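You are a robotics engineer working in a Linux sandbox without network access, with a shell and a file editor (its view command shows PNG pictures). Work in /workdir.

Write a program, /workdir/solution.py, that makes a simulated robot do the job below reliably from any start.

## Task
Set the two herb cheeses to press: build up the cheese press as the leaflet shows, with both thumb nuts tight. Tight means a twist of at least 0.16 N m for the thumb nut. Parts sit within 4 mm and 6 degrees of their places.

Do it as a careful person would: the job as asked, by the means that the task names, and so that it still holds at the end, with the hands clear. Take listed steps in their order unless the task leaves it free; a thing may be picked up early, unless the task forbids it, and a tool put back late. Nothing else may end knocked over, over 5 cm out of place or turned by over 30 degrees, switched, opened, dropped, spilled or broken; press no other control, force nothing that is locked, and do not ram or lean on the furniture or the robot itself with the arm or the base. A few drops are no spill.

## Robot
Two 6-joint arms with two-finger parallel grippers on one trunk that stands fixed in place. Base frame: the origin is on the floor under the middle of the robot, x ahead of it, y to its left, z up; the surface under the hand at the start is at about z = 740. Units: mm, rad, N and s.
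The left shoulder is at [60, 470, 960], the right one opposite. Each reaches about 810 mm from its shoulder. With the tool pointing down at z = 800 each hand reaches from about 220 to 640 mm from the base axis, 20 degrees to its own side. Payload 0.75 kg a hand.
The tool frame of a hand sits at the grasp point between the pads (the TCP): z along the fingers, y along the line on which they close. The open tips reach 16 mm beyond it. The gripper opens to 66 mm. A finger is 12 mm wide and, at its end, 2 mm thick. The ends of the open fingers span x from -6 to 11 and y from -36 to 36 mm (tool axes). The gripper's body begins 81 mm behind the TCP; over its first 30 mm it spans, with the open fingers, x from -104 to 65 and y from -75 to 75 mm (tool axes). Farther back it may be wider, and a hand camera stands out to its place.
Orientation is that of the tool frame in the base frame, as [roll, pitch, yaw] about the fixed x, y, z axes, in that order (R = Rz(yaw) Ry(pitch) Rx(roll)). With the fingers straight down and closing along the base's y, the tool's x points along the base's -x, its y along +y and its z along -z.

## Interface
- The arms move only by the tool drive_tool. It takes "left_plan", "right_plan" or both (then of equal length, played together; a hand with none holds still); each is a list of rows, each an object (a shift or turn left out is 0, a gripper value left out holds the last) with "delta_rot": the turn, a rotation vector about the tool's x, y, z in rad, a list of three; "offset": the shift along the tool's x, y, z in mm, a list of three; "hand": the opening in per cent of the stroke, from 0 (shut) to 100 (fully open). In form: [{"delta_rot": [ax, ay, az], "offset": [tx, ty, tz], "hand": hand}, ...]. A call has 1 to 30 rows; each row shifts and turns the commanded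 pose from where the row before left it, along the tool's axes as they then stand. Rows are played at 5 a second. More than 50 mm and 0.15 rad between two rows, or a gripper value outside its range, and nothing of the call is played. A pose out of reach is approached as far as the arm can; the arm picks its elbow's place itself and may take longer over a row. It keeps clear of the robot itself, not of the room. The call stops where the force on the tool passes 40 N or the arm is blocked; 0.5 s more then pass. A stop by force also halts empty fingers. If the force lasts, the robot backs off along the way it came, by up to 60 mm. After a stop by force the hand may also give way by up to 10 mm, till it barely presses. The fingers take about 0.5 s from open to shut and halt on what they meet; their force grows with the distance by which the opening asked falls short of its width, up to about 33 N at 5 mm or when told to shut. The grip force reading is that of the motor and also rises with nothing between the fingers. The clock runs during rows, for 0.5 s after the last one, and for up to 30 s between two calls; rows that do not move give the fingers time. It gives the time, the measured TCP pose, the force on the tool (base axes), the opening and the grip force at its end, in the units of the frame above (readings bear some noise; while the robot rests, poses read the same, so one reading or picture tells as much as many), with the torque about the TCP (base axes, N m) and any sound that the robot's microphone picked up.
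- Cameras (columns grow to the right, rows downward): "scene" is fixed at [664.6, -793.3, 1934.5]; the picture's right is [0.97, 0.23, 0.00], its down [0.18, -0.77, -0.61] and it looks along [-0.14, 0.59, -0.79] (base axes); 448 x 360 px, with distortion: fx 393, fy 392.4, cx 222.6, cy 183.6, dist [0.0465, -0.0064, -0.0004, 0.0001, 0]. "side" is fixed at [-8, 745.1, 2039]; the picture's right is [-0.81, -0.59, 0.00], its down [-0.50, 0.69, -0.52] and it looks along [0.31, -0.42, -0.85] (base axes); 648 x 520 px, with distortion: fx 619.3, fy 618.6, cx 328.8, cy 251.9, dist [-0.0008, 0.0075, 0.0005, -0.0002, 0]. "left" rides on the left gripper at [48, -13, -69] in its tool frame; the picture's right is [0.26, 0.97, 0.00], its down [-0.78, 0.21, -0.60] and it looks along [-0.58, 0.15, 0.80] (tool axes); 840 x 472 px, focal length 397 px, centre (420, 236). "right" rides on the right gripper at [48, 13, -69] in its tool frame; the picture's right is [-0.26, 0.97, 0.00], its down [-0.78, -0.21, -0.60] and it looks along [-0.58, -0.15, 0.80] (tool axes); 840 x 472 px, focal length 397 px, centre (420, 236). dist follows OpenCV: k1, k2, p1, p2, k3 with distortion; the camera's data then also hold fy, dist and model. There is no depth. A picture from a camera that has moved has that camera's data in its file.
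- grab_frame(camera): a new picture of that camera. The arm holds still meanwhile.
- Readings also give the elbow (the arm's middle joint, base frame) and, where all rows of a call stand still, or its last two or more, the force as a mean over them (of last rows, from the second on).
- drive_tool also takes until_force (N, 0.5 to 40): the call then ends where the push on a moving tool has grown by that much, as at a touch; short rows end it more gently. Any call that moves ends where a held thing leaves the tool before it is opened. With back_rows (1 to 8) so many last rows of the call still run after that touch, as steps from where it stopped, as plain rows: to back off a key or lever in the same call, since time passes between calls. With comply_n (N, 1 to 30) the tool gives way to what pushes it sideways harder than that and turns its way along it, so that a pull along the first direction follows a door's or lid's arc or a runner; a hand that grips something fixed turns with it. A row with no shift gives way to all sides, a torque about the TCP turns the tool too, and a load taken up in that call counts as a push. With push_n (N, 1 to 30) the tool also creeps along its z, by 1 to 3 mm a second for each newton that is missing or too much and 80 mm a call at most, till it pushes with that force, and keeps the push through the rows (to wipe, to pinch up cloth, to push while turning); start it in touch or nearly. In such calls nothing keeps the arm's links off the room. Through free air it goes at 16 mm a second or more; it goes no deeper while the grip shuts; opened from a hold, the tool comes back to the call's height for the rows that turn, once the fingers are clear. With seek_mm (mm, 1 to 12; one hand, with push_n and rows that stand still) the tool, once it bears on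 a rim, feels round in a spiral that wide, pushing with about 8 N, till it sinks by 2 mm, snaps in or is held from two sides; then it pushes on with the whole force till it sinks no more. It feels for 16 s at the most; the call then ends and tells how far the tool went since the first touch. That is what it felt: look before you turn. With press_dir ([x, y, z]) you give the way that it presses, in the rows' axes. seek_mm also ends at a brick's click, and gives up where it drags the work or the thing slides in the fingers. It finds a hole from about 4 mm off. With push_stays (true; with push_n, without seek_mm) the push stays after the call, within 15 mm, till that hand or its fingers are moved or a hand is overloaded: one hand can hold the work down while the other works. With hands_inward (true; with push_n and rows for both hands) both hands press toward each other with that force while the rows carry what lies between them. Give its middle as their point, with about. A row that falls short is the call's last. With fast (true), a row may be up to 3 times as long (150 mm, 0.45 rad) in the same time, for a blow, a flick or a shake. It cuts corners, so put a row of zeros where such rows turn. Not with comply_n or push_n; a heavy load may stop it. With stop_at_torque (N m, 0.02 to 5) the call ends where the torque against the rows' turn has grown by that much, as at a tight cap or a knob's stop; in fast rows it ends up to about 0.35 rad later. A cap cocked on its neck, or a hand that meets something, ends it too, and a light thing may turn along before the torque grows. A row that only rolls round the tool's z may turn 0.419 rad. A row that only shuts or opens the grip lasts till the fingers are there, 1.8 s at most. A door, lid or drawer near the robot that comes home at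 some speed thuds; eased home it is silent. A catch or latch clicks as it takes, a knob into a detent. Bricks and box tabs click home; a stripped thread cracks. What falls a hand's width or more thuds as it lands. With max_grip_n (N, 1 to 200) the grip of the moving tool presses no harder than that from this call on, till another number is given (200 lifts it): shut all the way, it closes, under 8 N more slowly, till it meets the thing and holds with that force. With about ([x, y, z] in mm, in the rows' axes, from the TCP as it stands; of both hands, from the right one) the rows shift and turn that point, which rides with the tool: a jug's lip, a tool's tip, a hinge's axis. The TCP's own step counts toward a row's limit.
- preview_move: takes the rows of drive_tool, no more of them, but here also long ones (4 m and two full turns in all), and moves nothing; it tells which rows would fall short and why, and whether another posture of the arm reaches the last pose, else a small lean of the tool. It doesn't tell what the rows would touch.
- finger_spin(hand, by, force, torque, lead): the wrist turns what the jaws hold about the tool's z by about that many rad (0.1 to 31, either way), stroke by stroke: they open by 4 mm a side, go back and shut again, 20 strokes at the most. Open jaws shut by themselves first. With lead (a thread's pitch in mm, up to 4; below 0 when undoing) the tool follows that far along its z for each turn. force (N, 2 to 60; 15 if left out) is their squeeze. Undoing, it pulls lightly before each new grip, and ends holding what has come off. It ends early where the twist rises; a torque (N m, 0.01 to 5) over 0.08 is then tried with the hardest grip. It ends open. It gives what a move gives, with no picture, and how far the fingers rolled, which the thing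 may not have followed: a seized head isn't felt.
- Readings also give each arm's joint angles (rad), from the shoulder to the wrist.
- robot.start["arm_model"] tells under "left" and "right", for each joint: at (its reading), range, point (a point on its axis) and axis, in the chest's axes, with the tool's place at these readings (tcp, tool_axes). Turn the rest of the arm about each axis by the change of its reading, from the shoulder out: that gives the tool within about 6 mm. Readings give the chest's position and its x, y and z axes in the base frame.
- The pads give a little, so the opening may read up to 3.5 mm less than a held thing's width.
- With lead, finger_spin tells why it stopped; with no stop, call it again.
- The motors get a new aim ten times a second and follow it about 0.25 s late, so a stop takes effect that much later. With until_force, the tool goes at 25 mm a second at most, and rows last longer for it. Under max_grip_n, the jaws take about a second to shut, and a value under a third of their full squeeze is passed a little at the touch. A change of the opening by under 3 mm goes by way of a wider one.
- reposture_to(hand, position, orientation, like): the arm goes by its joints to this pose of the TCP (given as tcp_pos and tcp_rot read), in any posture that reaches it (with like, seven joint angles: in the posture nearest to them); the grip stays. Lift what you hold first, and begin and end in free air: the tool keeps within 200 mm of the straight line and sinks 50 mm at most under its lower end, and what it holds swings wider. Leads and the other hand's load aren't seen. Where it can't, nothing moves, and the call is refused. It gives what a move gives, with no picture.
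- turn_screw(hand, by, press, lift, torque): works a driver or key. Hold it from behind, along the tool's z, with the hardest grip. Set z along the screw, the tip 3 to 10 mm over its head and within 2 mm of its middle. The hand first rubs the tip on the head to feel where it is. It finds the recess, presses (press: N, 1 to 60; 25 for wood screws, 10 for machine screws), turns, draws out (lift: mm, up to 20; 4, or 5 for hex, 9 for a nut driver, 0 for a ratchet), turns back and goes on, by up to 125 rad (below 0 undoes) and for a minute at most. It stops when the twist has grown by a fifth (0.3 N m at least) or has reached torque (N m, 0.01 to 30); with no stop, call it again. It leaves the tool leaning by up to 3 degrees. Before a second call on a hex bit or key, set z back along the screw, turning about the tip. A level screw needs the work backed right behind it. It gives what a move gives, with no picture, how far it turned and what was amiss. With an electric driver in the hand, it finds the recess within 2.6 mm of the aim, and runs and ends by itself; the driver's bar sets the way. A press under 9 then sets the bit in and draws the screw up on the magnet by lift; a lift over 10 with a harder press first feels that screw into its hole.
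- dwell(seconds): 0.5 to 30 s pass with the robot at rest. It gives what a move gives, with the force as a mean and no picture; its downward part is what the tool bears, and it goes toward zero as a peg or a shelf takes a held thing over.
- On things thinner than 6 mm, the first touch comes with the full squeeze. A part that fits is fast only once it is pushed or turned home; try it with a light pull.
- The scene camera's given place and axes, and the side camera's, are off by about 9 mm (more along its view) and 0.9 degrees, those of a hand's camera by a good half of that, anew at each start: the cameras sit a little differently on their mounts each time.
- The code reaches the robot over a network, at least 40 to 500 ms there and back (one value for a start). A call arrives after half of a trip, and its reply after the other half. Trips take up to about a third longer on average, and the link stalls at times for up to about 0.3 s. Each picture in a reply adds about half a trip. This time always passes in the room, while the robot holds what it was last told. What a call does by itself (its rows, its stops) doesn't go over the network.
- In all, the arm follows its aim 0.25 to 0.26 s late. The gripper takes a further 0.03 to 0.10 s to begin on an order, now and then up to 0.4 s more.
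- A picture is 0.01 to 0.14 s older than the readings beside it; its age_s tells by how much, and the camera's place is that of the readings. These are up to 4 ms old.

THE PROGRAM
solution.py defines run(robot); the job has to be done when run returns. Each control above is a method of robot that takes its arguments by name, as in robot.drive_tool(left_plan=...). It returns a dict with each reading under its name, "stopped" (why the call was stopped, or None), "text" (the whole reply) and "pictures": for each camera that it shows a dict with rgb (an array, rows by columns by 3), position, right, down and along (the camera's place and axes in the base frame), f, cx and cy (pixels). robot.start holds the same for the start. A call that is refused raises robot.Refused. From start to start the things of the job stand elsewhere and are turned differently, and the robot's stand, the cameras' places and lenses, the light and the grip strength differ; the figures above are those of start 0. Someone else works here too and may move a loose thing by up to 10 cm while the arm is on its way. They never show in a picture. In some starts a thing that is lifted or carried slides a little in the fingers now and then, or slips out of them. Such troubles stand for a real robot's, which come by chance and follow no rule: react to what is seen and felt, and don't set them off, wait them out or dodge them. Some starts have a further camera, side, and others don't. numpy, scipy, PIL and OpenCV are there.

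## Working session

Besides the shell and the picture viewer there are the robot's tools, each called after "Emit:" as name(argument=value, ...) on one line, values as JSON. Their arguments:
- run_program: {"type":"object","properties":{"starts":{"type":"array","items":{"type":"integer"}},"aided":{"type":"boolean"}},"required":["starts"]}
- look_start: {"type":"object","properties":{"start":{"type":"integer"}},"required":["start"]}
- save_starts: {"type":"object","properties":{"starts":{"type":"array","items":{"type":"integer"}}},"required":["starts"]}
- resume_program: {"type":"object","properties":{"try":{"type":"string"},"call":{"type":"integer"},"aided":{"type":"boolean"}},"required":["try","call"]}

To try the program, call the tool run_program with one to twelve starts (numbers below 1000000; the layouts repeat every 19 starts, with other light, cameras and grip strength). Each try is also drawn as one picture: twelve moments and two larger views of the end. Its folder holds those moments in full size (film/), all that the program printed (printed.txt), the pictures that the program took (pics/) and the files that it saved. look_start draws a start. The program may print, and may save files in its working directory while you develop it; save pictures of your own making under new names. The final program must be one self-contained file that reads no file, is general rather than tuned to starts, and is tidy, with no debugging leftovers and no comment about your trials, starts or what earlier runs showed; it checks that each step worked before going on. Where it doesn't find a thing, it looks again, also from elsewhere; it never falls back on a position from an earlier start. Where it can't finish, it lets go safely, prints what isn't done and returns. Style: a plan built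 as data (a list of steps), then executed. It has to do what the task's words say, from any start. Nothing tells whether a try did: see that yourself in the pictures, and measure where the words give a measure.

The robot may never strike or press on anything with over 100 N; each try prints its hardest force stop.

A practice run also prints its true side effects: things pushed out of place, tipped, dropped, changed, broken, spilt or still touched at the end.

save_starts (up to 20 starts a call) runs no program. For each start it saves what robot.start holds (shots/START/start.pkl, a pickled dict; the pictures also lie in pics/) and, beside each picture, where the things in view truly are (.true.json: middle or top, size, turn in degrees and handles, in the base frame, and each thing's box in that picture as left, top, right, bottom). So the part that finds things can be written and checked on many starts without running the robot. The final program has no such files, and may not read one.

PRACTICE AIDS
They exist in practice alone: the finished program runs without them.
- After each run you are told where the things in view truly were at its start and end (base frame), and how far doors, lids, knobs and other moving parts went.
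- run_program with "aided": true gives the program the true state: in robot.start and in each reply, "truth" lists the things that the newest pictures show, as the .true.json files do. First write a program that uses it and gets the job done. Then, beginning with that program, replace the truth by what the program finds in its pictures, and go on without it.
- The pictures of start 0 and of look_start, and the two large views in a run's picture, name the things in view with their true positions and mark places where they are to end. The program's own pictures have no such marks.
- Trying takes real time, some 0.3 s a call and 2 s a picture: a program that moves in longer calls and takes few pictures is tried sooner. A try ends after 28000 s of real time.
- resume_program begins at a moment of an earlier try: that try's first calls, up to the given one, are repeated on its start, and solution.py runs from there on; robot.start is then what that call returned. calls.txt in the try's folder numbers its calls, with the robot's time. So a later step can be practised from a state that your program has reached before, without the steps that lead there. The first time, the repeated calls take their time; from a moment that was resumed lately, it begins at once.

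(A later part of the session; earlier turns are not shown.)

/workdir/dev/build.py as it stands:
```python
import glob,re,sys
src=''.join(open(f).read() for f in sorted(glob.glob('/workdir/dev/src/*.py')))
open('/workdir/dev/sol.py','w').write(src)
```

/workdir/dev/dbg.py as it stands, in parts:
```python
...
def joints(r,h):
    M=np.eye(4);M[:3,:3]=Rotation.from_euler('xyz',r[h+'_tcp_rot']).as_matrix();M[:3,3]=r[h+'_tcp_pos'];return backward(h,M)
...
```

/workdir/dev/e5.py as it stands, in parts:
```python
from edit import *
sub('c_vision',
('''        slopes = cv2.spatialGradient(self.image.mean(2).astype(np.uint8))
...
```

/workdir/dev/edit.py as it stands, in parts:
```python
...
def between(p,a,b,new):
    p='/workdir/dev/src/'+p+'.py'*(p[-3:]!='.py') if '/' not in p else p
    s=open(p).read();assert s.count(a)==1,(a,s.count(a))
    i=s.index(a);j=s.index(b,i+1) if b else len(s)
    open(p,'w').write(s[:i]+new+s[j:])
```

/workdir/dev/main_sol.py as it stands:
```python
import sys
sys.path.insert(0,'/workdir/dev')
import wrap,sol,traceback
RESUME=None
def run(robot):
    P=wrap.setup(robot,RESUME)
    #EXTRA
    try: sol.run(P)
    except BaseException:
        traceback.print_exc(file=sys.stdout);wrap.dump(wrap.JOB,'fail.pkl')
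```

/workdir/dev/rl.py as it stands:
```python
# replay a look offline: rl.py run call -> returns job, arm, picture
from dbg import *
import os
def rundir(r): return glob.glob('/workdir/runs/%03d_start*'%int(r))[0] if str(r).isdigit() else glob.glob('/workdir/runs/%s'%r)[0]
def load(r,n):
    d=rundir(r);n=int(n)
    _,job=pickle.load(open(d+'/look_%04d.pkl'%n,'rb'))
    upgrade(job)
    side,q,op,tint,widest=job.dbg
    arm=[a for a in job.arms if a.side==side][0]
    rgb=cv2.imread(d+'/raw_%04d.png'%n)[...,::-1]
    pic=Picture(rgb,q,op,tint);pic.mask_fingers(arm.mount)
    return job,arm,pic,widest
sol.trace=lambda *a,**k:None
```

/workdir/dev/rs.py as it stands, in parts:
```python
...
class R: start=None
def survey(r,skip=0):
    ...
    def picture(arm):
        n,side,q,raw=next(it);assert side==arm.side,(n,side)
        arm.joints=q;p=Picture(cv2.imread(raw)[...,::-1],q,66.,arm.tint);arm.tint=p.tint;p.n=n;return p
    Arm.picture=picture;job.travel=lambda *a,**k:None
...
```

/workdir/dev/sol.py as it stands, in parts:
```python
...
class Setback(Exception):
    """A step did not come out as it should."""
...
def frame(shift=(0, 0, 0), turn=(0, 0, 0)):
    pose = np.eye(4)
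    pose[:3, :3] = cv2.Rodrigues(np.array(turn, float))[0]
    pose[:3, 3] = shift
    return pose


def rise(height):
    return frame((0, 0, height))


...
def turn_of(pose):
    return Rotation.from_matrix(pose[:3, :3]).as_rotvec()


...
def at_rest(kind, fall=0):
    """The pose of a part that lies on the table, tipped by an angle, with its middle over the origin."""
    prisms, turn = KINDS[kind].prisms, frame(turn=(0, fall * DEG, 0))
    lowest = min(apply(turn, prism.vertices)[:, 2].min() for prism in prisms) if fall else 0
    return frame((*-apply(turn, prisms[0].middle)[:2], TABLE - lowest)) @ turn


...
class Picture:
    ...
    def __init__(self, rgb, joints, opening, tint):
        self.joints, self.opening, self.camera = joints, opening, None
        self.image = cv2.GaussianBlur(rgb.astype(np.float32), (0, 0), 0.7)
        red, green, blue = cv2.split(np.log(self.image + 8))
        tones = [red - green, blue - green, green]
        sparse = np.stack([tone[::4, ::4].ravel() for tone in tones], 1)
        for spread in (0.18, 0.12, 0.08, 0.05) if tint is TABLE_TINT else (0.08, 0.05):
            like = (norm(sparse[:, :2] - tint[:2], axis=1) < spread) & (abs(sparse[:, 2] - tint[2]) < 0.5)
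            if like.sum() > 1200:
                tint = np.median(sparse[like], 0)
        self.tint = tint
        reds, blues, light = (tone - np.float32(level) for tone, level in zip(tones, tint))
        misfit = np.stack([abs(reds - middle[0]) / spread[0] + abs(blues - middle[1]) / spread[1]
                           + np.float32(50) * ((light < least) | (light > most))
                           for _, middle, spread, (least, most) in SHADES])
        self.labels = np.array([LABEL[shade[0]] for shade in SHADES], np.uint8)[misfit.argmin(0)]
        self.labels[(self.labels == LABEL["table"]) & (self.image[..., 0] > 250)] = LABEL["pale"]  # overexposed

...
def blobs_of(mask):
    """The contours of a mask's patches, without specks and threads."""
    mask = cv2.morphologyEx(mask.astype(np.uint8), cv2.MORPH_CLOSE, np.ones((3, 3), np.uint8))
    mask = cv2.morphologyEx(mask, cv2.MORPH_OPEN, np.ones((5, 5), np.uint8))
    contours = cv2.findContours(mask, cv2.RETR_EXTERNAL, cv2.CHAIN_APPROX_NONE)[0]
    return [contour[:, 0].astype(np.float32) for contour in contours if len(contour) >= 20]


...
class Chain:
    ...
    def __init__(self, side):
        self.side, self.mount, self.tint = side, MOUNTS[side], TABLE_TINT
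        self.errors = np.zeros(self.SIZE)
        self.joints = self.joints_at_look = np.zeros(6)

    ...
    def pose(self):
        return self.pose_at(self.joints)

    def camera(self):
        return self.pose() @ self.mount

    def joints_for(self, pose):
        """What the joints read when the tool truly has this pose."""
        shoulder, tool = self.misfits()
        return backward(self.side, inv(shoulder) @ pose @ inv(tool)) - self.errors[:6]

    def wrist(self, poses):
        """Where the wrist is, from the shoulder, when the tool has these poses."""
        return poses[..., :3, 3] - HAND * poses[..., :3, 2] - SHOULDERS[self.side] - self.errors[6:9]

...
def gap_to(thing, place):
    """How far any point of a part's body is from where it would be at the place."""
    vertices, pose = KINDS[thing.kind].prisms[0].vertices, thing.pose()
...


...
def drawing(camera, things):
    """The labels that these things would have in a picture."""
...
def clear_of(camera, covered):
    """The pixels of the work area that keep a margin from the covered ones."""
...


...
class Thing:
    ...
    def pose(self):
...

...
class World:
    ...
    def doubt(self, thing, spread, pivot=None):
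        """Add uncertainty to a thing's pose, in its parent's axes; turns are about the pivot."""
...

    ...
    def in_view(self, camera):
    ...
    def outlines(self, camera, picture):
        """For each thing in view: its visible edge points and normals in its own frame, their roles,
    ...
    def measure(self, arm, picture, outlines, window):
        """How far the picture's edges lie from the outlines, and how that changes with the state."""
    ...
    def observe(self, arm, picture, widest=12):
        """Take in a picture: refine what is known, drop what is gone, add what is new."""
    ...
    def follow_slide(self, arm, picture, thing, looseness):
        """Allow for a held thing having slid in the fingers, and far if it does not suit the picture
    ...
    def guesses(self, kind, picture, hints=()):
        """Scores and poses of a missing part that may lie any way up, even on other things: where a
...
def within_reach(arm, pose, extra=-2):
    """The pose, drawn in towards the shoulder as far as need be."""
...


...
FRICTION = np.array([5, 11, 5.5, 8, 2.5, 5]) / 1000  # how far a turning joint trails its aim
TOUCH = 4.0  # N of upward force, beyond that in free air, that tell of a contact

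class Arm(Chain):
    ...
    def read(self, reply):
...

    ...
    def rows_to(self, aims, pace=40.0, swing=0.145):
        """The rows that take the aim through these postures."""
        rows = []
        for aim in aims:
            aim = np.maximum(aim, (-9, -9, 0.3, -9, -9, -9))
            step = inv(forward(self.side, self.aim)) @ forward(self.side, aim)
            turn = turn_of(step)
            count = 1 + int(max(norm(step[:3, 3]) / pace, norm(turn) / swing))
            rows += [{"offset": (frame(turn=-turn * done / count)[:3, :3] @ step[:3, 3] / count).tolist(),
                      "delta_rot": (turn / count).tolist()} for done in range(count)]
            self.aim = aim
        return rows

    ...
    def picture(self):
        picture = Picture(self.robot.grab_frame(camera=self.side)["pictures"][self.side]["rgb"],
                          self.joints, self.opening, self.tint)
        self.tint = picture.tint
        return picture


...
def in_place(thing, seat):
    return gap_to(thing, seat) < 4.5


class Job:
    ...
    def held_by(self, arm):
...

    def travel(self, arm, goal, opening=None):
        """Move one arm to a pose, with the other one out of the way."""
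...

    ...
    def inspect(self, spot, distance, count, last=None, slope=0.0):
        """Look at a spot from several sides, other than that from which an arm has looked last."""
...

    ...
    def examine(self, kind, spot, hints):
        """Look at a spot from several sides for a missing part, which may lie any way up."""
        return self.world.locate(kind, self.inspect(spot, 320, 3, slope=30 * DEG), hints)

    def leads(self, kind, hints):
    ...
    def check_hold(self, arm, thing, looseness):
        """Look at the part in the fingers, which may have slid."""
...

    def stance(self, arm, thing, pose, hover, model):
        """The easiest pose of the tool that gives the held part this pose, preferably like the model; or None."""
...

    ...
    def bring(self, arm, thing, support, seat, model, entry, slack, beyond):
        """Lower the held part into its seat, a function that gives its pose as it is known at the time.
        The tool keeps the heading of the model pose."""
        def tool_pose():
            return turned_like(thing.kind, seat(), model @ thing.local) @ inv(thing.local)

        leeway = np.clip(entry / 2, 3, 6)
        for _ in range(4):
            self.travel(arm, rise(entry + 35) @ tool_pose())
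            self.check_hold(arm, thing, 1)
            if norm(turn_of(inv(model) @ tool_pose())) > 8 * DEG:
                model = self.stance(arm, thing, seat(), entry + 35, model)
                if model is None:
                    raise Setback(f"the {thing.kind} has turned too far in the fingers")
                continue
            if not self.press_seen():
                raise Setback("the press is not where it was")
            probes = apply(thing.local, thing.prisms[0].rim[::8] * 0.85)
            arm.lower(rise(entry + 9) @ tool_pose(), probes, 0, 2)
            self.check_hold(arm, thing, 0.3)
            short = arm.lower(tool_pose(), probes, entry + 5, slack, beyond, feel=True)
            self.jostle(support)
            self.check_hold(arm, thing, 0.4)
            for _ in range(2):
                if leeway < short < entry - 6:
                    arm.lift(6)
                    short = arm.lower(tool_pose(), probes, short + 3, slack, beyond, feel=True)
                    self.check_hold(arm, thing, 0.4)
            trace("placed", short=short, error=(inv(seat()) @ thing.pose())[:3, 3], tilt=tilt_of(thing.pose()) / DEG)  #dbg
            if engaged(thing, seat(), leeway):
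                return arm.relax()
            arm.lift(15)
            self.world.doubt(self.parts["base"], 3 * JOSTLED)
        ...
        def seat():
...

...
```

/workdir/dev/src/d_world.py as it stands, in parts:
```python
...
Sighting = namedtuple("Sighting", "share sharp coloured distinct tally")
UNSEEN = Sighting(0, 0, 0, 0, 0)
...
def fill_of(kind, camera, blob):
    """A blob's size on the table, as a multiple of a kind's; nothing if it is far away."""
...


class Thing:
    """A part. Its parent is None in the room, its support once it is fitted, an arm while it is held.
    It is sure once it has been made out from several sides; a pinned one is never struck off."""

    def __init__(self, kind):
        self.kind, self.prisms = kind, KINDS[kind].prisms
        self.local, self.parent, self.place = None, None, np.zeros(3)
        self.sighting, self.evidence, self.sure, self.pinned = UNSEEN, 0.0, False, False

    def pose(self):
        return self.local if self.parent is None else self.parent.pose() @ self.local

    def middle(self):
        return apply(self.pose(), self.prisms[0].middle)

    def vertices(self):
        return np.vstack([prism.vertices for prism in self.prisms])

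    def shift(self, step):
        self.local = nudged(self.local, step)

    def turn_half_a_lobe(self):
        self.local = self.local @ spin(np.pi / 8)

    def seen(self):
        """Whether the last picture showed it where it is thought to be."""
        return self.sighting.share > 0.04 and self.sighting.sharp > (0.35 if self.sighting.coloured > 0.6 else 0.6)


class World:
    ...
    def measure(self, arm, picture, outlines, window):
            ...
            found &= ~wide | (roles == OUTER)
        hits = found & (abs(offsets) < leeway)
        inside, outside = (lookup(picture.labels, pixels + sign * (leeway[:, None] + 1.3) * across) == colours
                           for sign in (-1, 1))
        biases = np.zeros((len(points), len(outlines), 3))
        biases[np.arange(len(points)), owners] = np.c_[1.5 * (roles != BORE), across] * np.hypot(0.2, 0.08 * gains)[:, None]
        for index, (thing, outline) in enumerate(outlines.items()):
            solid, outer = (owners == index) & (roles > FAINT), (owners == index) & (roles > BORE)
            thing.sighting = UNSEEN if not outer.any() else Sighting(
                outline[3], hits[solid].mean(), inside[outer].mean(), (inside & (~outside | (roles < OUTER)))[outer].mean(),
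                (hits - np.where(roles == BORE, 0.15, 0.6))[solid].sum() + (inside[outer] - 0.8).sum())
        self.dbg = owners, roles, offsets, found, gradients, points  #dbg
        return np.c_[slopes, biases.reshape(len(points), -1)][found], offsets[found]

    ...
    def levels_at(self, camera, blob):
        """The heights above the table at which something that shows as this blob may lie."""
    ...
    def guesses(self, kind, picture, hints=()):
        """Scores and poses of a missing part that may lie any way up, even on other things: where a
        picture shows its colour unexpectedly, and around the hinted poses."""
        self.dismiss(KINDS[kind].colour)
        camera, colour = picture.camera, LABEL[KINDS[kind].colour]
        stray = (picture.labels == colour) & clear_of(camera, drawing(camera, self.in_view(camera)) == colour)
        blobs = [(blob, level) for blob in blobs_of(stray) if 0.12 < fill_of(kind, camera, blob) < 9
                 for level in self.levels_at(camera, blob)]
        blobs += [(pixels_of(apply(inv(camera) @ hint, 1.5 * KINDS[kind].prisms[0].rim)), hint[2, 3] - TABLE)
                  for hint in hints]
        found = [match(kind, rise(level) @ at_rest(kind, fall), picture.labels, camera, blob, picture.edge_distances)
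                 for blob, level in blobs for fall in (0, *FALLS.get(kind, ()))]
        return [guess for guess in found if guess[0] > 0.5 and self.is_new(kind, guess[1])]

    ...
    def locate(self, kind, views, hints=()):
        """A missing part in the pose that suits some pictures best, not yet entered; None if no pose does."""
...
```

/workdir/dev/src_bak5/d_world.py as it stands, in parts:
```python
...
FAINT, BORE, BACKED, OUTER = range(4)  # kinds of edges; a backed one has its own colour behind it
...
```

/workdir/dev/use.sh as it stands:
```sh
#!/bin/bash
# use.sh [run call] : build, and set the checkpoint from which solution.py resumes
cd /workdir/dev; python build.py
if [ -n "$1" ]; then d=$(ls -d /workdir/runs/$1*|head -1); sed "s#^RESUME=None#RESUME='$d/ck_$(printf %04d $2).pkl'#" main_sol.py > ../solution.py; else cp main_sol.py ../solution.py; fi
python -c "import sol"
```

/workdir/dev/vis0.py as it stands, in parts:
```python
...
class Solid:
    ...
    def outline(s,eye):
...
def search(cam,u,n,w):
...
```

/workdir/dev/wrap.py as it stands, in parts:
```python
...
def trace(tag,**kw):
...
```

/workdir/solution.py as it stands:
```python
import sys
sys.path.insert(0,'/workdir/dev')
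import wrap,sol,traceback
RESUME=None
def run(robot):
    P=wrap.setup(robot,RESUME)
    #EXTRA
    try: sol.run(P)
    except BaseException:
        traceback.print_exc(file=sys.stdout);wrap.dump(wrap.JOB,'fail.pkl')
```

View /workdir/view/a.png

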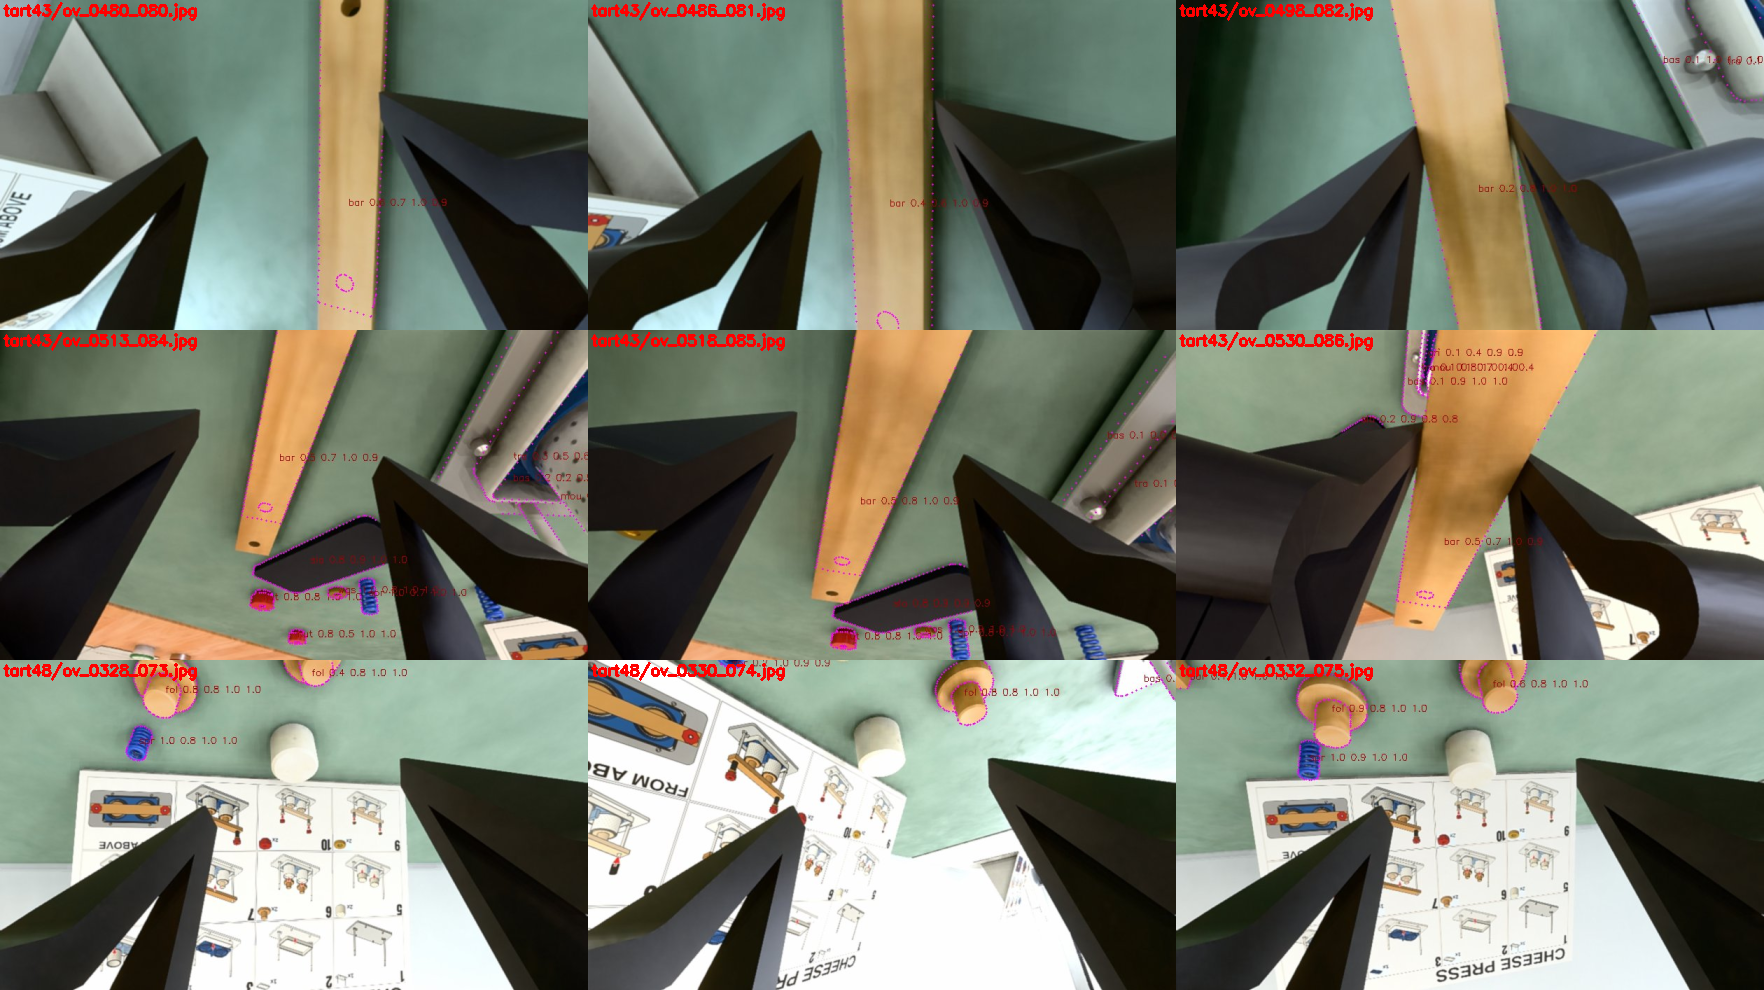

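```bash
cd /workdir/dev; cat > /tmp/a.py <<'E'
import sys;sys.path.insert(0,'/workdir/dev')
from rl import *
for n in (530,555,565,569):
    job,arm,pic,w=load('036_start43',n)
    print(n,arm.joints.round(2),arm.aim.round(2),arm.pose()[:3,3].round(),norm(arm.wrist(arm.pose())).round(),np.round(arm.posture,2))
for h in (0,15,65,115,165):
    p=within_reach(arm,rise(h)@arm.pose());print(h,arm.joints_for(p).round(2),norm(arm.wrist(p)).round())
s=pickle.load(open('/workdir/shots/1/start.pkl','rb'))
print([ (j['range']) for j in s['arm_model']['left']['joints']] if 'joints' in s['arm_model']['left'] else s['arm_model']['left'])
E
python /tmp/a.py; cat src/b_shapes.py | sed -n 85,149p
```

```text
530 [-0.96  0.47  1.24  0.11  1.24 -0.16] [-0.95  0.44  1.23  0.11  1.24 -0.16] [378.  57. 965.] 526.0 [ 0.96  0.47  0.    1.23 -0.11  1.24  0.16]
555 [-0.96  0.52  1.4   0.11  0.99 -0.18] [-0.96  0.53  1.41  0.12  0.97 -0.19] [380.  56. 894.] 498.0 [ 0.96  0.52  0.    1.4  -0.11  0.99  0.18]
565 [-0.93  0.87  0.78  0.04  1.68 -0.14] [-0.93  0.86  0.77  0.05  1.67 -0.14] [383.  54. 892.] 580.0 [ 0.93  0.87  0.    0.78 -0.04  1.68  0.14]
569 [-0.92  1.13  0.29 -0.01  2.19 -0.16] [-0.92  1.18  0.32 -0.01  2.19 -0.16] [364.  73. 904.] 605.0 [0.92 1.13 0.   0.28 0.01 2.2  0.16]
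0 [-0.92  1.02  0.52 -0.    2.08 -0.15] 598.0
15 [-0.92  0.99  0.52 -0.01  2.1  -0.15] 598.0
65 [-0.92  0.9   0.52 -0.01  2.19 -0.16] 598.0
115 [-0.92  0.81  0.52 -0.02  2.28 -0.17] 598.0
165 [-0.92  0.72  0.53 -0.02  2.37 -0.18] 598.0
{'at': [1.05662, 0.32149, 0.0, 1.06099, 0.0, 1.78163, 1.05243], 'range': [[-3.05433, 3.05433], [-1.81514, 1.22173], [0.0, 0.0], [0.03491, 3.10669], [-3.05433, 3.05433], [-1.8326, 2.19911], [-3.05433, 3.05433]], 'point': [[60.0, 470.0, -48.0], [60.0, 470.0, 0.0], [60.0, 470.0, 0.0], [134.4, 338.3, 265.8], [231.0, 167.2, 303.2], [279.3, 81.7, 322.0], [278.2, 83.7, 217.2]], 'axis': [[0.0, 0.0, -1.0], [0.8707, 0.4918, 0.0], [0.0, 0.0, 0.0], [0.8707, 0.4918, 0.0], [-0.4831, 0.8553, -0.1872], [0.8707, 0.4918, 0.0], [0.0111, -0.0197, 0.9997]], 'slides': [False, False, False, False, False, False, False], 'tcp': [277.2, 85.6, 122.3], 'tool_axes': [[-0.9999, 0.0034, 0.0103], [0.0036, 0.9998, 0.0196], [-0.0103, 0.0197, -0.9998]]}
            if self.cavity:
                blocked &= np.maximum(self.cavity.distance(eye + rays * enter[:, None]),
                                      self.cavity.distance(eye + rays)) > 0.5
            hidden[hidden] = blocked
        return hidden


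ROD_X, ROD_TOP = 105.0, 181.0
RING_X = 43.0
SIDES_OF_PRESS = (-1, 1)

# Each kind has its origin under its middle. `turns` is the order of its symmetry, 0 if round.
Kind = namedtuple("Kind", "count colour turns prisms")
KINDS = {
    "base": Kind(1, "pale", 2, [Prism(oblong(250, 120, 12), 9.8, 13, 1.6)] + [
        Prism(circle(4, (side * ROD_X, 0)), 18, ROD_TOP, 1.8, role=FAINT) for side in SIDES_OF_PRESS]),
    "tray": Kind(1, "pale", 2, [Prism(oblong(170, 90, 8), 0, 22, 1.2, [oblong(164, 84, 5)], floor=4)]),
    "grid": Kind(1, "blue", 2, [Prism(oblong(160, 80, 10), 0, 4.5, 0.8), Prism(oblong(8, 30, 2), 4, 34, 1.2)] + [
        Prism(circle(35, (side * RING_X, 0)), 4, 11, role=FAINT) for side in SIDES_OF_PRESS]),
    "mould": Kind(2, "pale", 0, [Prism(circle(30), 0, 60, 0.2, [circle(27)], floor=3)]),
    "cheese": Kind(2, "pale", 0, [Prism(circle(25.5), 0, 46, 4)]),
    "follower": Kind(2, "tan", 0, [Prism(circle(26), 0, 12, 1.5), Prism(circle(13), 12, 40, 1.5)]),
    "bar": Kind(1, "tan", 2, [
        Prism(oblong(244, 32, 1), 0, 16, 0.8, [circle(5, (side * ROD_X, 0)) for side in SIDES_OF_PRESS])]),
    "spring": Kind(2, "blue", 0, [Prism(circle(8.7), 0, 36, 1.5)]),
    "washer": Kind(2, "tan", 0, [Prism(circle(12), 0, 6, 0.5, [circle(5)])]),
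    "nut": Kind(2, "red", 0, [Prism(circle(15.2, lobe=0.75), 6, 18, 0.3, [circle(4.1)]), Prism(circle(11), 0, 6, 0.3)]),
    "slate": Kind(1, "dark", 2, [Prism(oblong(160, 75, 10), 0, 8, 0.8)]),
}
SUNK_CHEESE = [Prism(circle(22.3), 44, 46, 0.3, role=LIT)]  # in its mould, only the flat of its top is lit
FINISHED_PRESS = [Prism(oblong(244, 32, 1), 0, 128)] + [
    Prism(circle(16, (side * ROD_X, 0)), 0, 196) for side in SIDES_OF_PRESS]

# The angles in degrees by which a round part may come to rest tipped over, and the parts with like ends.
FALLS = {"mould": (90, 180), "cheese": (90,), "follower": (115,), "spring": (90,), "nut": (90, 180)}
REVERSIBLE = ("cheese", "spring")


def at_rest(kind, fall=0):
    """The pose of a part that lies on the table, tipped by an angle, with its middle over the origin."""
    prisms, turn = KINDS[kind].prisms, frame(turn=(0, fall * DEG, 0))
    lowest = min(apply(turn, prism.vertices)[:, 2].min() for prism in prisms) if fall else 0
    return frame((*-apply(turn, prisms[0].middle)[:2], TABLE - lowest)) @ turn


def settled(kind, pose):
    """The pose in which a part comes to rest when it is let go just above the table."""
    fall = min((0, *FALLS.get(kind, ())), key=lambda fall: abs(fall * DEG - tilt_of(pose)))
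    middle = apply(pose, KINDS[kind].prisms[0].middle)
    return frame(middle * (1, 1, 0), UP * bearing(pose[:2, 2 if fall % 180 else 0])) @ at_rest(kind, fall)


def tipped(pose):
    return tilt_of(pose) > 45 * DEG


def finger_pieces(opening):
    """The two fingers as convex sets of points in the tool frame."""
    tip = corners((-2, 7.8), (0, 2.2), (16.5,))
    waist = corners((-13.2, 14.2), (3, 15.7), (-15,))
    root = corners((-24, 20), (5, 28), (-45,))
    hub = np.vstack([corners((10, 16), (3, 30), (-28,)), corners((10, 22), (3, 55), (-40, -58))])
    pieces = [np.vstack([tip, waist]), np.vstack([waist, root]), hub]
    return [(piece + (0, opening / 2, 0)) * (1, sign, 1) for sign in (1, -1) for piece in pieces]
```

```bash
cd /workdir/dev; cat > /tmp/e.py <<'E'
import sys
sys.path.insert(0,'/workdir/dev'); from edit import *
sub('c_vision',("""        for spread in (0.18, 0.12, 0.08, 0.05) if tint is TABLE_TINT else (0.08, 0.05):
""","""        if tint is None:  # the table is the greenest of the large areas
            greys = sparse[(norm(sparse[:, :2] - TABLE_TINT[:2], axis=1) < 0.3) & (abs(sparse[:, 2] - TABLE_TINT[2]) < 0.7)]
            tint = np.median(greys[greys[:, 0] <= np.percentile(greys[:, 0], 25)], 0)
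        for spread in (0.08, 0.05):
"""))
sub('d_world',("side, MOUNTS[side], TABLE_TINT","side, MOUNTS[side], None"))
sub('f_arm',("        self.tint = picture.tint\n","        if self.tint is None:\n            self.tint = picture.tint\n"),
("aim = np.maximum(aim, (-9, -9, 0.3, -9, -9, -9))","aim = np.clip(aim, *AIM_RANGES)"),
("TOUCH = 4.0","AIM_RANGES = np.array([[-3.0, -1.8, 0.3, -9, -1.8, -9], [3.0, 1.218, 3.1, 9, 2.19, 9]])\nTOUCH = 4.0"))
sub('g_job',("""        leeway = np.clip(entry / 2, 3, 6)
        for _ in range(4):
            self.travel(arm, rise(entry + 35) @ tool_pose())
            self.check_hold(arm, thing, 1)
            if norm(turn_of(inv(model) @ tool_pose())) > 8 * DEG:
                model = self.stance(arm, thing, seat(), entry + 35, model)
                if model is None:
                    raise Setback(f"the {thing.kind} has turned too far in the fingers")
                continue
""","""        def turned():
            return norm(turn_of(inv(model) @ tool_pose())) > 8 * DEG

        leeway = np.clip(entry / 2, 3, 6)
        for _ in range(4):
            if turned() and (model := self.stance(arm, thing, seat(), entry + 35, model)) is None:
                raise Setback(f"the {thing.kind} has turned too far in the fingers")
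            self.travel(arm, rise(entry + 35) @ tool_pose())
            self.check_hold(arm, thing, 1)
            if turned():
                continue
"""),("if leeway < short < entry - 6:","if leeway < short < entry - 6 and not turned():"))
E
python /tmp/e.py; ./use.sh
sed -i 's/arm.tint=p.tint;p.n=n/arm.tint=p.tint if arm.tint is None else arm.tint;p.n=n/' rs.py
cat > t64.py <<'E'
from rl import *
import sys
out=[]
for d in sys.argv[1:]:
    r=d.split('/')[-1];ev={}
    for l in open(d+'/trace.txt'):
        p=l.split()
        if len(p)>1 and p[1] in('hover','held'): ev[int(p[0])]=p[1]
        if len(p)>1 and p[1]=='step': 
            cur=l.split('name=')[1].split(' t=')[0].split()[-1]
        if len(p)>1 and p[1] in('hover','held'):
            if cur not in('bar','tray','grid'): continue
            try: job,arm,pic,w=load(r,p[0])
            except Exception: continue
            if p[1]=='held': job.world.follow_slide(arm,pic,job.held_by(arm),1)
            job.world.observe(arm,pic,w)
            O=job.world.outlines(arm.camera(),pic)
            if not O: continue
            job.world.measure(arm,pic,O,2);owners,roles,offsets,found,g,points=job.world.dbg
            hits=found&(abs(offsets)<np.hypot(1.2,0.3*norm(g,axis=1)).clip(max=3))
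            for i,(t,o) in enumerate(O.items()):
                if t.kind==cur:
                    c=(abs(o[1][:,0])>0.1)&(o[2]>FAINT);h=hits[owners==i]
                    print(r,p[0],p[1],cur,'%.2f %.2f'%t.sighting[:2],c.sum(),'%.2f'%(h[c].mean() if c.any() else -1),flush=True)
E
R=/workdir/runs; (OMP_NUM_THREADS=1 timeout 500 python t64.py $R/036_start{37,38,43,44,45,46} > /tmp/p1.txt &  OMP_NUM_THREADS=1 timeout 500 python t64.py $R/036_start{47,48} $R/035* > /tmp/p2.txt; wait); cat /tmp/p1.txt /tmp/p2.txt | wc -l; cat /tmp/p1.txt /tmp/p2.txt | awk '$7>=6 && $8<0.45' | sort -k4,4 -k8,8n;  cat /tmp/p1.txt /tmp/p2.txt | awk '$7<6{c[$4" "$3]++} END{for(k in c)print k,c[k]}'
```

```text
216
036_start43 486 hover bar 0.40 0.66 18 0.00
036_start43 513 hover bar 0.49 0.63 24 0.00
036_start43 518 hover bar 0.54 0.76 24 0.04
036_start43 530 held bar 0.49 0.64 26 0.04
036_start43 538 held bar 0.50 0.67 25 0.04
036_start43 480 hover bar 0.57 0.69 37 0.16
035_start34 163 held grid 0.36 0.55 33 0.36
036_start45 211 held grid 0.33 0.45 49 0.37
035_start36 124 held grid 0.29 0.62 33 0.39
036_start43 115 held grid 0.35 0.63 38 0.39
035_start33 71 held tray 0.14 0.68 8 0.00
bar hover 1
bar held 26
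tray held 36
```

```bash
cd /workdir/runs; for d in 034* 035* 036*; do awk -v d=$d '/ step /{split($0,a,"name=");split(a[2],b," t=");cur=b[1]} $2=="truth"{tr=$4" "$5" "$6} $2=="held"{s=substr($3,11); if(s+0>0.15 && $4+0<0.4) print d,$1,cur,s,$4,$5,tr}' $d/trace.txt; done
```

```text
034_start23 339 fit the first mould 0.79 0.39 1.00 err=[-1.42 -0.36 6.07]
034_start23 353 fit the first mould 0.80 0.39 0.98 err=[-0.50 -0.10 6.54]
034_start23 444 fit the first mould 0.62 0.38 0.97 err=[-0.11 -0.03 4.11]
035_start33 177 fit the first mould 0.53 0.37 1.00 err=[0.10 -0.74 1.33]
036_start45 222 fit the grid 0.25 0.37 0.90 err=[-0.74 0.31 -0.47]
```

```bash
cd /workdir/dev; cat > /tmp/e.py <<'E'
import sys
sys.path.insert(0,'/workdir/dev'); from edit import *
sub('d_world',("""            thing.sighting = UNSEEN if not outer.any() else Sighting(
                outline[3], hits[solid].mean(), inside[outer].mean(),""","""            ends = hits[owners == index][(outline[2] > FAINT) & (abs(outline[1][:, 0]) > 0.1)]
            oblong_part = KINDS[thing.kind].turns and not thing.pinned  # its sides fit even if it has moved along them
            sharp = 1.7 * ends.mean() if oblong_part and len(ends) > 11 else 1
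            thing.sighting = UNSEEN if not outer.any() else Sighting(
                outline[3], min(hits[solid].mean(), sharp), inside[outer].mean(),
               """),
("""        blobs = [(blob, level) for blob in blobs_of(stray) if 0.12 < fill_of(kind, camera, blob) < 9
                 for level in self.levels_at(camera, blob)]
""","""        blobs = [(lobe, level) for blob in blobs_of(stray) for lobe in lobes_of(kind, camera, blob)
                 if 0.12 < fill_of(kind, camera, lobe) < 9 for level in self.levels_at(camera, lobe)]
"""),
("""class Thing:
""","""def lobes_of(kind, camera, blob):
    \"\"\"The blob itself; or, if it is too large for a part, the lobes of a part's width that stand out from it.\"\"\"
    if 0 < fill_of(kind, camera, blob) < 9:
        return [blob]
    solid = cv2.fillPoly(np.zeros(SIZE[::-1], np.uint8), [blob.astype(np.int32)], 1)
    radius = 1.5 * KINDS[kind].prisms[0].radius * FOCAL / (camera[2, 3] - TABLE)
    core = cv2.distanceTransform(solid, cv2.DIST_L2, 5) > radius
    lobes = blobs_of(solid & (cv2.distanceTransform(np.uint8(~core), cv2.DIST_L2, 5) > radius + 3))
    return [lobe for lobe in lobes if fill_of(kind, camera, lobe) > 0.6]


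class Thing:
"""))
sub('g_job',("""        return self.world.locate(kind, self.inspect(spot, 320, 3, slope=30 * DEG), hints)
""","""        standing = frame(spot * (1, 1, 0)) @ at_rest(kind)
        return self.world.locate(kind, self.inspect(spot, 320, 3, slope=30 * DEG), [*hints, standing])
"""),
("""                raise Setback("the press is not where it was")
""","""                raise Setback("the press is not where it was")
            if thing.sighting.share > 0.2 and thing.sighting.sharp < 0.3:
                raise Setback(f"the {thing.kind} is not held as planned")
"""))
E
python /tmp/e.py; ./use.sh; cat t54.py; grep -n "outline\[3\], min" -B6 -A4 src/d_world.py
```

```text
# t54.py run:call:kind ... : replay an examination
from rl import *
import sys
from wrap import fmt
def go(r,n,kind):
    d=rundir(r)
    calls=sorted(int(f[-8:-4]) for f in glob.glob(d+'/look_*.pkl'))
    calls=[c for c in calls if c<=n][-3:]
    job,arm,pic,w=load(r,calls[0])
    views=[];T={}
    for c in calls:
        j,a,p,w=load(r,c);a=[x for x in job.arms if x.side==a.side][0]
        job.world.observe(a,p);views.append((a,p))
        f=d+'/tr_%04d.pkl'%c
        if os.path.exists(f): T.update({tuple(np.round(x['centre'])):x.get('tilt') for x in pickle.load(open(f,'rb')) if x['name'].split()[-1]==kind})
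    step=[s for s in PLAN if s.action is Job.fit and s.details[0]==kind and s.details[1] not in job.parts]
    hints=[job.parts[s.details[2]].pose()@frame(s.details[3]) for s in step[:1] if s.details[2] in job.parts]
    out=[]
    sol.trace=lambda tag,**k:out.append('   %s %s %s %.0f'%(fmt(k['at']),fmt(k['axis']),fmt(k['sighting']),k['gain']))
    t=time.process_time()
    res=job.world.locate(kind,views,hints)
    print(r,n,kind,'->',res and (fmt(apply(res.pose(),KINDS[kind].prisms[0].middle)),fmt(res.pose()[:3,2]),fmt(res.sighting)),'truth',[(tuple(map(int,k)),v) for k,v in T.items()],'%.0fs'%(time.process_time()-t),flush=True)
    if '-v' in sys.argv: print('\n'.join(out))
for a in sys.argv[1:]:
    if ':' in a: r,n,k=a.split(':');go(r,int(n),k)
360-        for index, (thing, outline) in enumerate(outlines.items()):
361-            solid, outer = (owners == index) & (roles > FAINT), (owners == index) & (roles > BORE)
362-            ends = hits[owners == index][(outline[2] > FAINT) & (abs(outline[1][:, 0]) > 0.1)]
363-            oblong_part = KINDS[thing.kind].turns and not thing.pinned  # its sides fit even if it has moved along them
364-            sharp = 1.7 * ends.mean() if oblong_part and len(ends) > 11 else 1
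365-            thing.sighting = UNSEEN if not outer.any() else Sighting(
366:                outline[3], min(hits[solid].mean(), sharp), inside[outer].mean(),
367-                (inside & (~outside | (roles < OUTER)))[outer].mean(),
368-                (hits - np.where(roles == BORE, 0.15, 0.6))[solid].sum() + (inside[outer] - 0.8).sum())
369-        self.dbg = owners, roles, offsets, found, gradients, points  #dbg
370-        return np.c_[slopes, biases.reshape(len(points), -1)][found], offsets[found]
```

```bash
cd /workdir/dev; cat > /tmp/e.py <<'E'
import sys
sys.path.insert(0,'/workdir/dev'); from edit import *
sub('d_world',('''"""The blob itself; or, if it is too large for a part, the lobes of a part's width that stand out from it."""
    if 0 < fill_of(kind, camera, blob) < 9:
        return [blob]
''','''"""The lobes of a part's size that stand out from a larger blob, such as the leaflet's."""
    if 0 < fill_of(kind, camera, blob) < 3:
        return []
'''),("for lobe in lobes_of(kind, camera, blob)\n","for lobe in (blob, *lobes_of(kind, camera, blob))\n"))
E
python /tmp/e.py; ./use.sh
python - <<'E'
s=open('t54.py').read()
s=s.replace("hints=[job.parts[s.details[2]].pose()@frame(s.details[3]) for s in step[:1] if s.details[2] in job.parts]","""hints=[job.parts['base'].pose()@frame(s.details[3]) for s in step[:1]]
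    import re
    m=[l for l in open(d+'/trace.txt') if l.startswith('%d examined'%n)]
    if m and '-n' not in sys.argv: hints.append(frame(np.array(re.search(r'spot=\\[(.*?)\\]',m[0]).group(1).split(),float)*(1,1,0))@at_rest(kind))""")
open('t54.py','w').write(s)
E
OMP_NUM_THREADS=1 python t54.py 036_start48:332:cheese 036_start48:429:cheese 036_start48:517:cheese 036_start48:303:cheese 036_start48:339:cheese & OMP_NUM_THREADS=1 python t54.py -n 036_start48:332:cheese 036_start48:429:cheese 036_start48:517:cheese > /tmp/p1.txt; wait; cat /tmp/p1.txt;  grep -v -E " (lower|lift|held|hover|truth|slide|stroke|wring) " ../runs/036_start37/trace.txt | awk '/first cheese/{f=1} /second cheese/{f=0} f' | cut -c1-170
```

```text
036_start48 332 cheese -> ('[714.47 -125.32 763.44]', '[0.00 0.00 1.00]', '(3.00 0.84 0.98 0.74 93.20)') truth [((715, -128, 763), 0), ((462, -188, 763), 0)] 4s
036_start48 429 cheese -> ('[714.37 -125.63 763.33]', '[0.00 0.00 1.00]', '(3.00 0.83 0.98 0.75 92.40)') truth [((715, -128, 763), 0), ((462, -188, 763), 0)] 5s
036_start48 517 cheese -> ('[714.37 -125.66 763.33]', '[0.00 0.00 1.00]', '(3.00 0.82 0.99 0.74 90.20)') truth [((715, -128, 763), 0), ((462, -188, 763), 0)] 6s
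036_start48 303 cheese -> None truth [((715, -128, 763), 0), ((462, -188, 763), 0)] 25s
036_start48 339 cheese -> None truth [((715, -128, 763), 0), ((462, -188, 763), 0)] 20s
036_start48 332 cheese -> None truth [((715, -128, 763), 0), ((462, -188, 763), 0)] 2s
036_start48 429 cheese -> None truth [((715, -128, 763), 0), ((462, -188, 763), 0)] 2s
036_start48 517 cheese -> None truth [((715, -128, 763), 0), ((462, -188, 763), 0)] 2s
236 step name=fit the first cheese t=400.00 cpu=49.25 wall=373.91
236 plan arm=right cost=8.11 direct=True tilt=-31.00 slant=(0 0 0) at=[359.33 -299.37 740.48] lie=0.31
255 down short=-0.89
256 shut opening=50.30
276 placed short=-1.36 error=[1.48 -0.67 -1.45] tilt=0.94
287 seat sighting=(1.68 0.26 1.00 1.00 -15.00) error=[-0.11 -0.03 0.52] home=[-41.02 -0.01 26.39]
292 guess start=[422.88 62.53 765.94] at=[421.67 62.98 813.12] axis=[0.07 -0.01 1.00] sighting=(3.35 0.79 1.00 1.00 80.00) gain=115.10
292 guess start=[422.79 62.48 788.94] at=[422.12 61.32 822.83] axis=[-0.15 -0.34 0.93] sighting=(3.84 0.37 0.96 0.96 -15.60) gain=-22.60
292 guess start=[448.73 75.12 801.50] at=[389.96 36.05 799.52] axis=[-0.76 -0.65 0.04] sighting=(4.00 0.31 0.77 0.77 -76.80) gain=-91.00
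292 guess start=[423.63 56.16 822.00] at=[427.81 58.18 828.45] axis=[0.21 -0.13 0.97] sighting=(4.00 0.21 0.94 0.94 -62.40) gain=-95.40
292 guess start=[420.50 67.92 740.00] at=[421.66 63.00 813.16] axis=[0.07 -0.01 1.00] sighting=(3.33 0.78 1.00 1.00 77.20) gain=98.90
292 guess start=[404.16 64.73 788.94] at=[422.12 61.29 822.82] axis=[-0.12 -0.37 0.92] sighting=(3.91 0.36 0.98 0.98 -14.20) gain=-31.00
292 guess start=[407.74 87.89 814.44] at=[429.01 33.87 800.56] axis=[0.48 -0.88 0.02] sighting=(2.87 0.19 0.67 0.67 -75.40) gain=-78.55
292 guess start=[411.05 32.76 814.44] at=[422.54 88.76 801.34] axis=[0.07 0.99 -0.10] sighting=(2.59 0.39 0.89 0.89 -17.20) gain=5.45
292 guess start=[427.74 85.32 801.50] at=[435.50 36.87 799.76] axis=[0.66 -0.75 -0.06] sighting=(2.78 0.32 0.64 0.64 -59.40) gain=-55.50
292 guess start=[411.16 61.28 776.00] at=[421.68 62.99 813.24] axis=[0.07 -0.01 1.00] sighting=(3.34 0.78 1.00 1.00 78.40) gain=78.70
292 doubt hoped=(3.21 0.47 1.00 1.00 12.40) rival=(3.35 0.79 1.00 1.00 80.00) error=[3.37 2.70 2.30]
292 SETBACK why=the cheese sits askew
292 SETBACK why=no arm can bring the cheese to its place
301 guess start=[422.88 62.53 765.94] at=[421.62 63.16 812.76] axis=[0.02 -0.01 1.00] sighting=(2.79 0.75 1.00 1.00 60.00) gain=59.25
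301 guess start=[437.06 85.89 822.00] at=[425.80 70.95 837.76] axis=[0.12 0.12 0.99] sighting=(3.00 0.26 0.89 0.89 -49.40) gain=-102.05
301 guess start=[399.31 78.41 822.00] at=[425.02 72.11 839.70] axis=[0.03 0.22 0.98] sighting=(3.00 0.28 0.90 0.90 -42.20) gain=-102.40
301 guess start=[426.68 69.08 822.00] at=[418.20 65.06 834.55] axis=[-0.19 -0.06 0.98] sighting=(3.00 0.25 0.84 0.84 -59.80) gain=-91.55
301 guess start=[417.53 57.04 740.00] at=[421.65 63.11 812.73] axis=[0.02 -0.01 1.00] sighting=(2.79 0.79 1.00 1.00 66.60) gain=53.45
301 guess start=[380.34 122.09 822.00] at=[365.02 121.53 831.25] axis=[-0.22 -0.21 0.95] sighting=(2.53 0.18 0.76 0.76 -72.60) gain=-108.35
301 guess start=[414.73 63.19 765.50] at=[445.17 43.38 778.79] axis=[0.93 -0.35 -0.09] sighting=(0.84 0.56 1.00 1.00 5.40) gain=1.35
301 guess start=[430.68 65.19 791.44] at=[388.54 26.54 782.39] axis=[-0.73 -0.61 0.30] sighting=(2.56 0.48 1.00 1.00 7.60) gain=-31.95
301 guess start=[401.61 45.03 801.50] at=[433.78 86.54 783.62] axis=[0.36 0.92 -0.14] sighting=(1.58 0.44 0.72 0.72 -16.80) gain=-11.80
301 examined spot=[421.67 62.98 750.00] found=[421.65 63.11 812.73] axis=[0.02 -0.01 1.00]
```

```bash
cd /workdir/dev; cat > /tmp/e.py <<'E'
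import sys
sys.path.insert(0,'/workdir/dev'); from edit import *
sub('g_job',("""    return gap_to(thing, seat) < 4.5
""","""    \"\"\"Whether a part is seen in its seat; of a cheese in its mould, little shows and little is in doubt.\"\"\"
    return gap_to(thing, seat) < (9 if thing.prisms is SUNK_CHEESE else 4.5)
"""))
E
python /tmp/e.py; ./use.sh; cat > /tmp/a.py <<'E'
import sys;sys.path.insert(0,'/workdir/dev')
from rl import *
ims=[]
for n in (328,330,332):
    job,arm,pic,w=load('036_start48',n);job.world.observe(arm,pic,w);cam=pic.camera;c=LABEL['pale']
    stray=(pic.labels==c)&clear_of(cam,drawing(cam,job.world.in_view(cam))==c)
    for b in blobs_of(stray): print(n,len(b),b.mean(0),round(fill_of('cheese',cam,b),2),[(l.mean(0),fill_of('cheese',cam,l)) for l in lobes_of('cheese',cam,b)])
    print([(round(s,2),p[:3,3].round()) for s,p in job.world.guesses('cheese',pic)])
    ims.append(np.uint8(stray*200+(pic.labels==c)*55)[::2,::2])
cv2.imwrite('/workdir/view/a.png',np.hstack(ims))
E
python /tmp/a.py; grep -n WORK_AREA src/a_*
```

```text
328 1495 [357.59 190.  ] 14.66 [(array([357.59, 190.  ], dtype=float32), np.float64(14.662847954768942))]
[]
330 198 [569.18 263.9 ] 0.0 []
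330 92 [645.83 133.99] 0.34 []
330 1077 [751.6  112.57] 10.04 [(array([751.6 , 112.57], dtype=float32), np.float64(10.040256764723974))]
330 25 [744.12  39.68] 0.01 []
330 1283 [261.42 112.13] 15.25 [(array([261.42, 112.13], dtype=float32), np.float64(15.253889328200911))]
[]
332 1190 [339.67 180.86] 17.04 [(array([339.67, 180.86], dtype=float32), np.float64(17.03864155661835))]
[]
19:WORK_AREA = np.array([[195.0, -780.0], [860.0, 780.0]])
```

View /workdir/view/a.png

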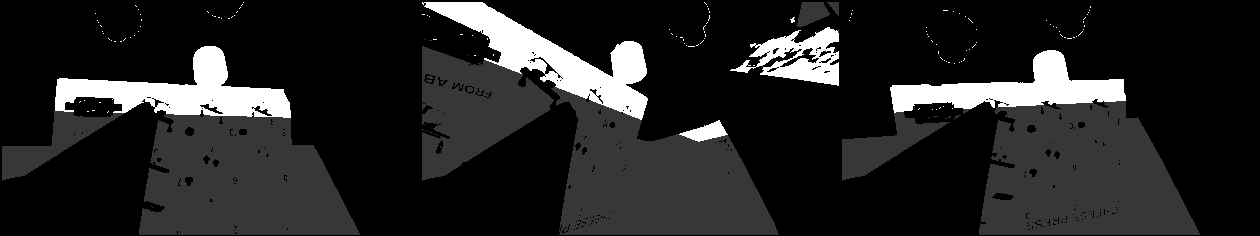

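```bash
cd /workdir/dev; cat > /tmp/e.py <<'E'
import sys
sys.path.insert(0,'/workdir/dev'); from edit import *
between('d_world','def lobes_of(','class Thing:','''def lobes_of(kind, picture, blob):
    """The lobes of a part's size that stand out against the table from a larger blob, such as the leaflet's."""
    if 0 < fill_of(kind, picture.camera, blob) < 3:
        return []
    radius = 1.5 * KINDS[kind].prisms[0].radius * FOCAL / (picture.camera[2, 3] - TABLE)
    core = cv2.distanceTransform(np.uint8(picture.labels != LABEL["table"]), cv2.DIST_L2, 5) > radius
    lobes = cv2.fillPoly(np.zeros_like(picture.labels), [blob.astype(np.int32)], 1)
    lobes &= cv2.distanceTransform(np.uint8(~core), cv2.DIST_L2, 5) > radius + 3
    return [lobe for lobe in blobs_of(lobes) if fill_of(kind, picture.camera, lobe) > 0.6]


''')
sub('d_world',("*lobes_of(kind, camera, blob))","*lobes_of(kind, picture, blob))"))
E
python /tmp/e.py; ./use.sh; grep -n "class Thing" -B3 src/d_world.py; sed -i "s/lobes_of('cheese',cam,b)/lobes_of('cheese',pic,b)/" /tmp/a.py; python /tmp/a.py;  OMP_NUM_THREADS=1 python t54.py -n 036_start48:332:cheese 036_start48:429:cheese 036_start48:303:cheese &  OMP_NUM_THREADS=1 python rs.py 036_start39 036_start40 036_start41 036_start42 034_start28 034_start26 > /tmp/p1.txt; wait; cat /tmp/p1.txt
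```

```text
204-    return [lobe for lobe in blobs_of(lobes) if fill_of(kind, picture.camera, lobe) > 0.6]
205-
206-
207:class Thing:
328 1495 [357.59 190.  ] 14.66 [(array([357.59, 190.  ], dtype=float32), np.float64(14.662847954768942))]
[]
330 198 [569.18 263.9 ] 0.0 []
330 92 [645.83 133.99] 0.34 []
330 1077 [751.6  112.57] 10.04 [(array([758.69, 101.79], dtype=float32), np.float64(5.089750409924158))]
330 25 [744.12  39.68] 0.01 []
330 1283 [261.42 112.13] 15.25 [(array([311.84, 126.29], dtype=float32), np.float64(13.229220328992234))]
[(np.float64(0.59), array([514.,  53., 740.])), (np.float64(0.6), array([516.,  24., 765.])), (np.float64(0.6), array([519.,  17., 758.])), (np.float64(0.64), array([498.,  -0., 784.]))]
332 1190 [339.67 180.86] 17.04 [(array([339.67, 180.86], dtype=float32), np.float64(17.03864155661835))]
[]
036_start48 332 cheese -> None truth [((715, -128, 763), 0), ((462, -188, 763), 0)] 4s
036_start48 429 cheese -> None truth [((715, -128, 763), 0), ((462, -188, 763), 0)] 2s
036_start48 303 cheese -> None truth [((715, -128, 763), 0), ((462, -188, 763), 0)] 17s
036_start39 n 16 rms 0.8 base [array([ 0.1, -0.3])] worst [('mould', 1.4), ('tray', 1.1), ('mould', 1.0)] extra [('slate', [452.0, -292.0, 744.0], np.float64(12.9))] [ 0.83  0.95  1.    1.   85.  ]
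036_start40 n 16 rms 1.2 base [array([0.5, 0.1])] worst [('tray', 3.3), ('washer', 1.5), ('mould', 1.5)] extra [('slate', [458.0, -290.0, 744.0], np.float64(12.4))] [ 0.72  0.97  1.    1.   76.4 ]
036_start41 n 16 rms 0.9 base [array([ 0.3, -0.5])] worst [('mould', 1.7), ('follower', 1.5), ('nut', 1.4)] extra [('slate', [453.0, -371.0, 744.0], np.float64(8.8)), ('spring', [552.0, 58.0, 758.0], np.float64(4.6))] [ 0.68  0.98  1.    1.   74.8 ]
036_start42 n 16 rms 1.4 base [array([ 0.5, -0.1])] worst [('tray', 4.9), ('washer', 1.3), ('cheese', 1.1)] extra [('slate', [452.0, -291.0, 744.0], np.float64(10.5)), ('spring', [548.0, 146.0, 758.0], np.float64(2.8))] [ 0.8   0.91  1.    1.   76.  ]
034_start28 n 16 rms 0.7 base [array([0.2, 0.2])] worst [('mould', 1.7), ('tray', 1.0), ('follower', 0.7)] extra [('slate', [452.0, -290.0, 744.0], np.float64(11.0))] [ 0.66  1.    0.99  0.99 74.  ]
034_start26 n 16 rms 0.7 base [array([ 0.5, -0.3])] worst [('tray', 2.1), ('follower', 1.0), ('nut', 0.8)] extra [('slate', [441.0, -293.0, 744.0], np.float64(9.1))] [ 0.89  0.92  1.    1.   85.6 ]
```

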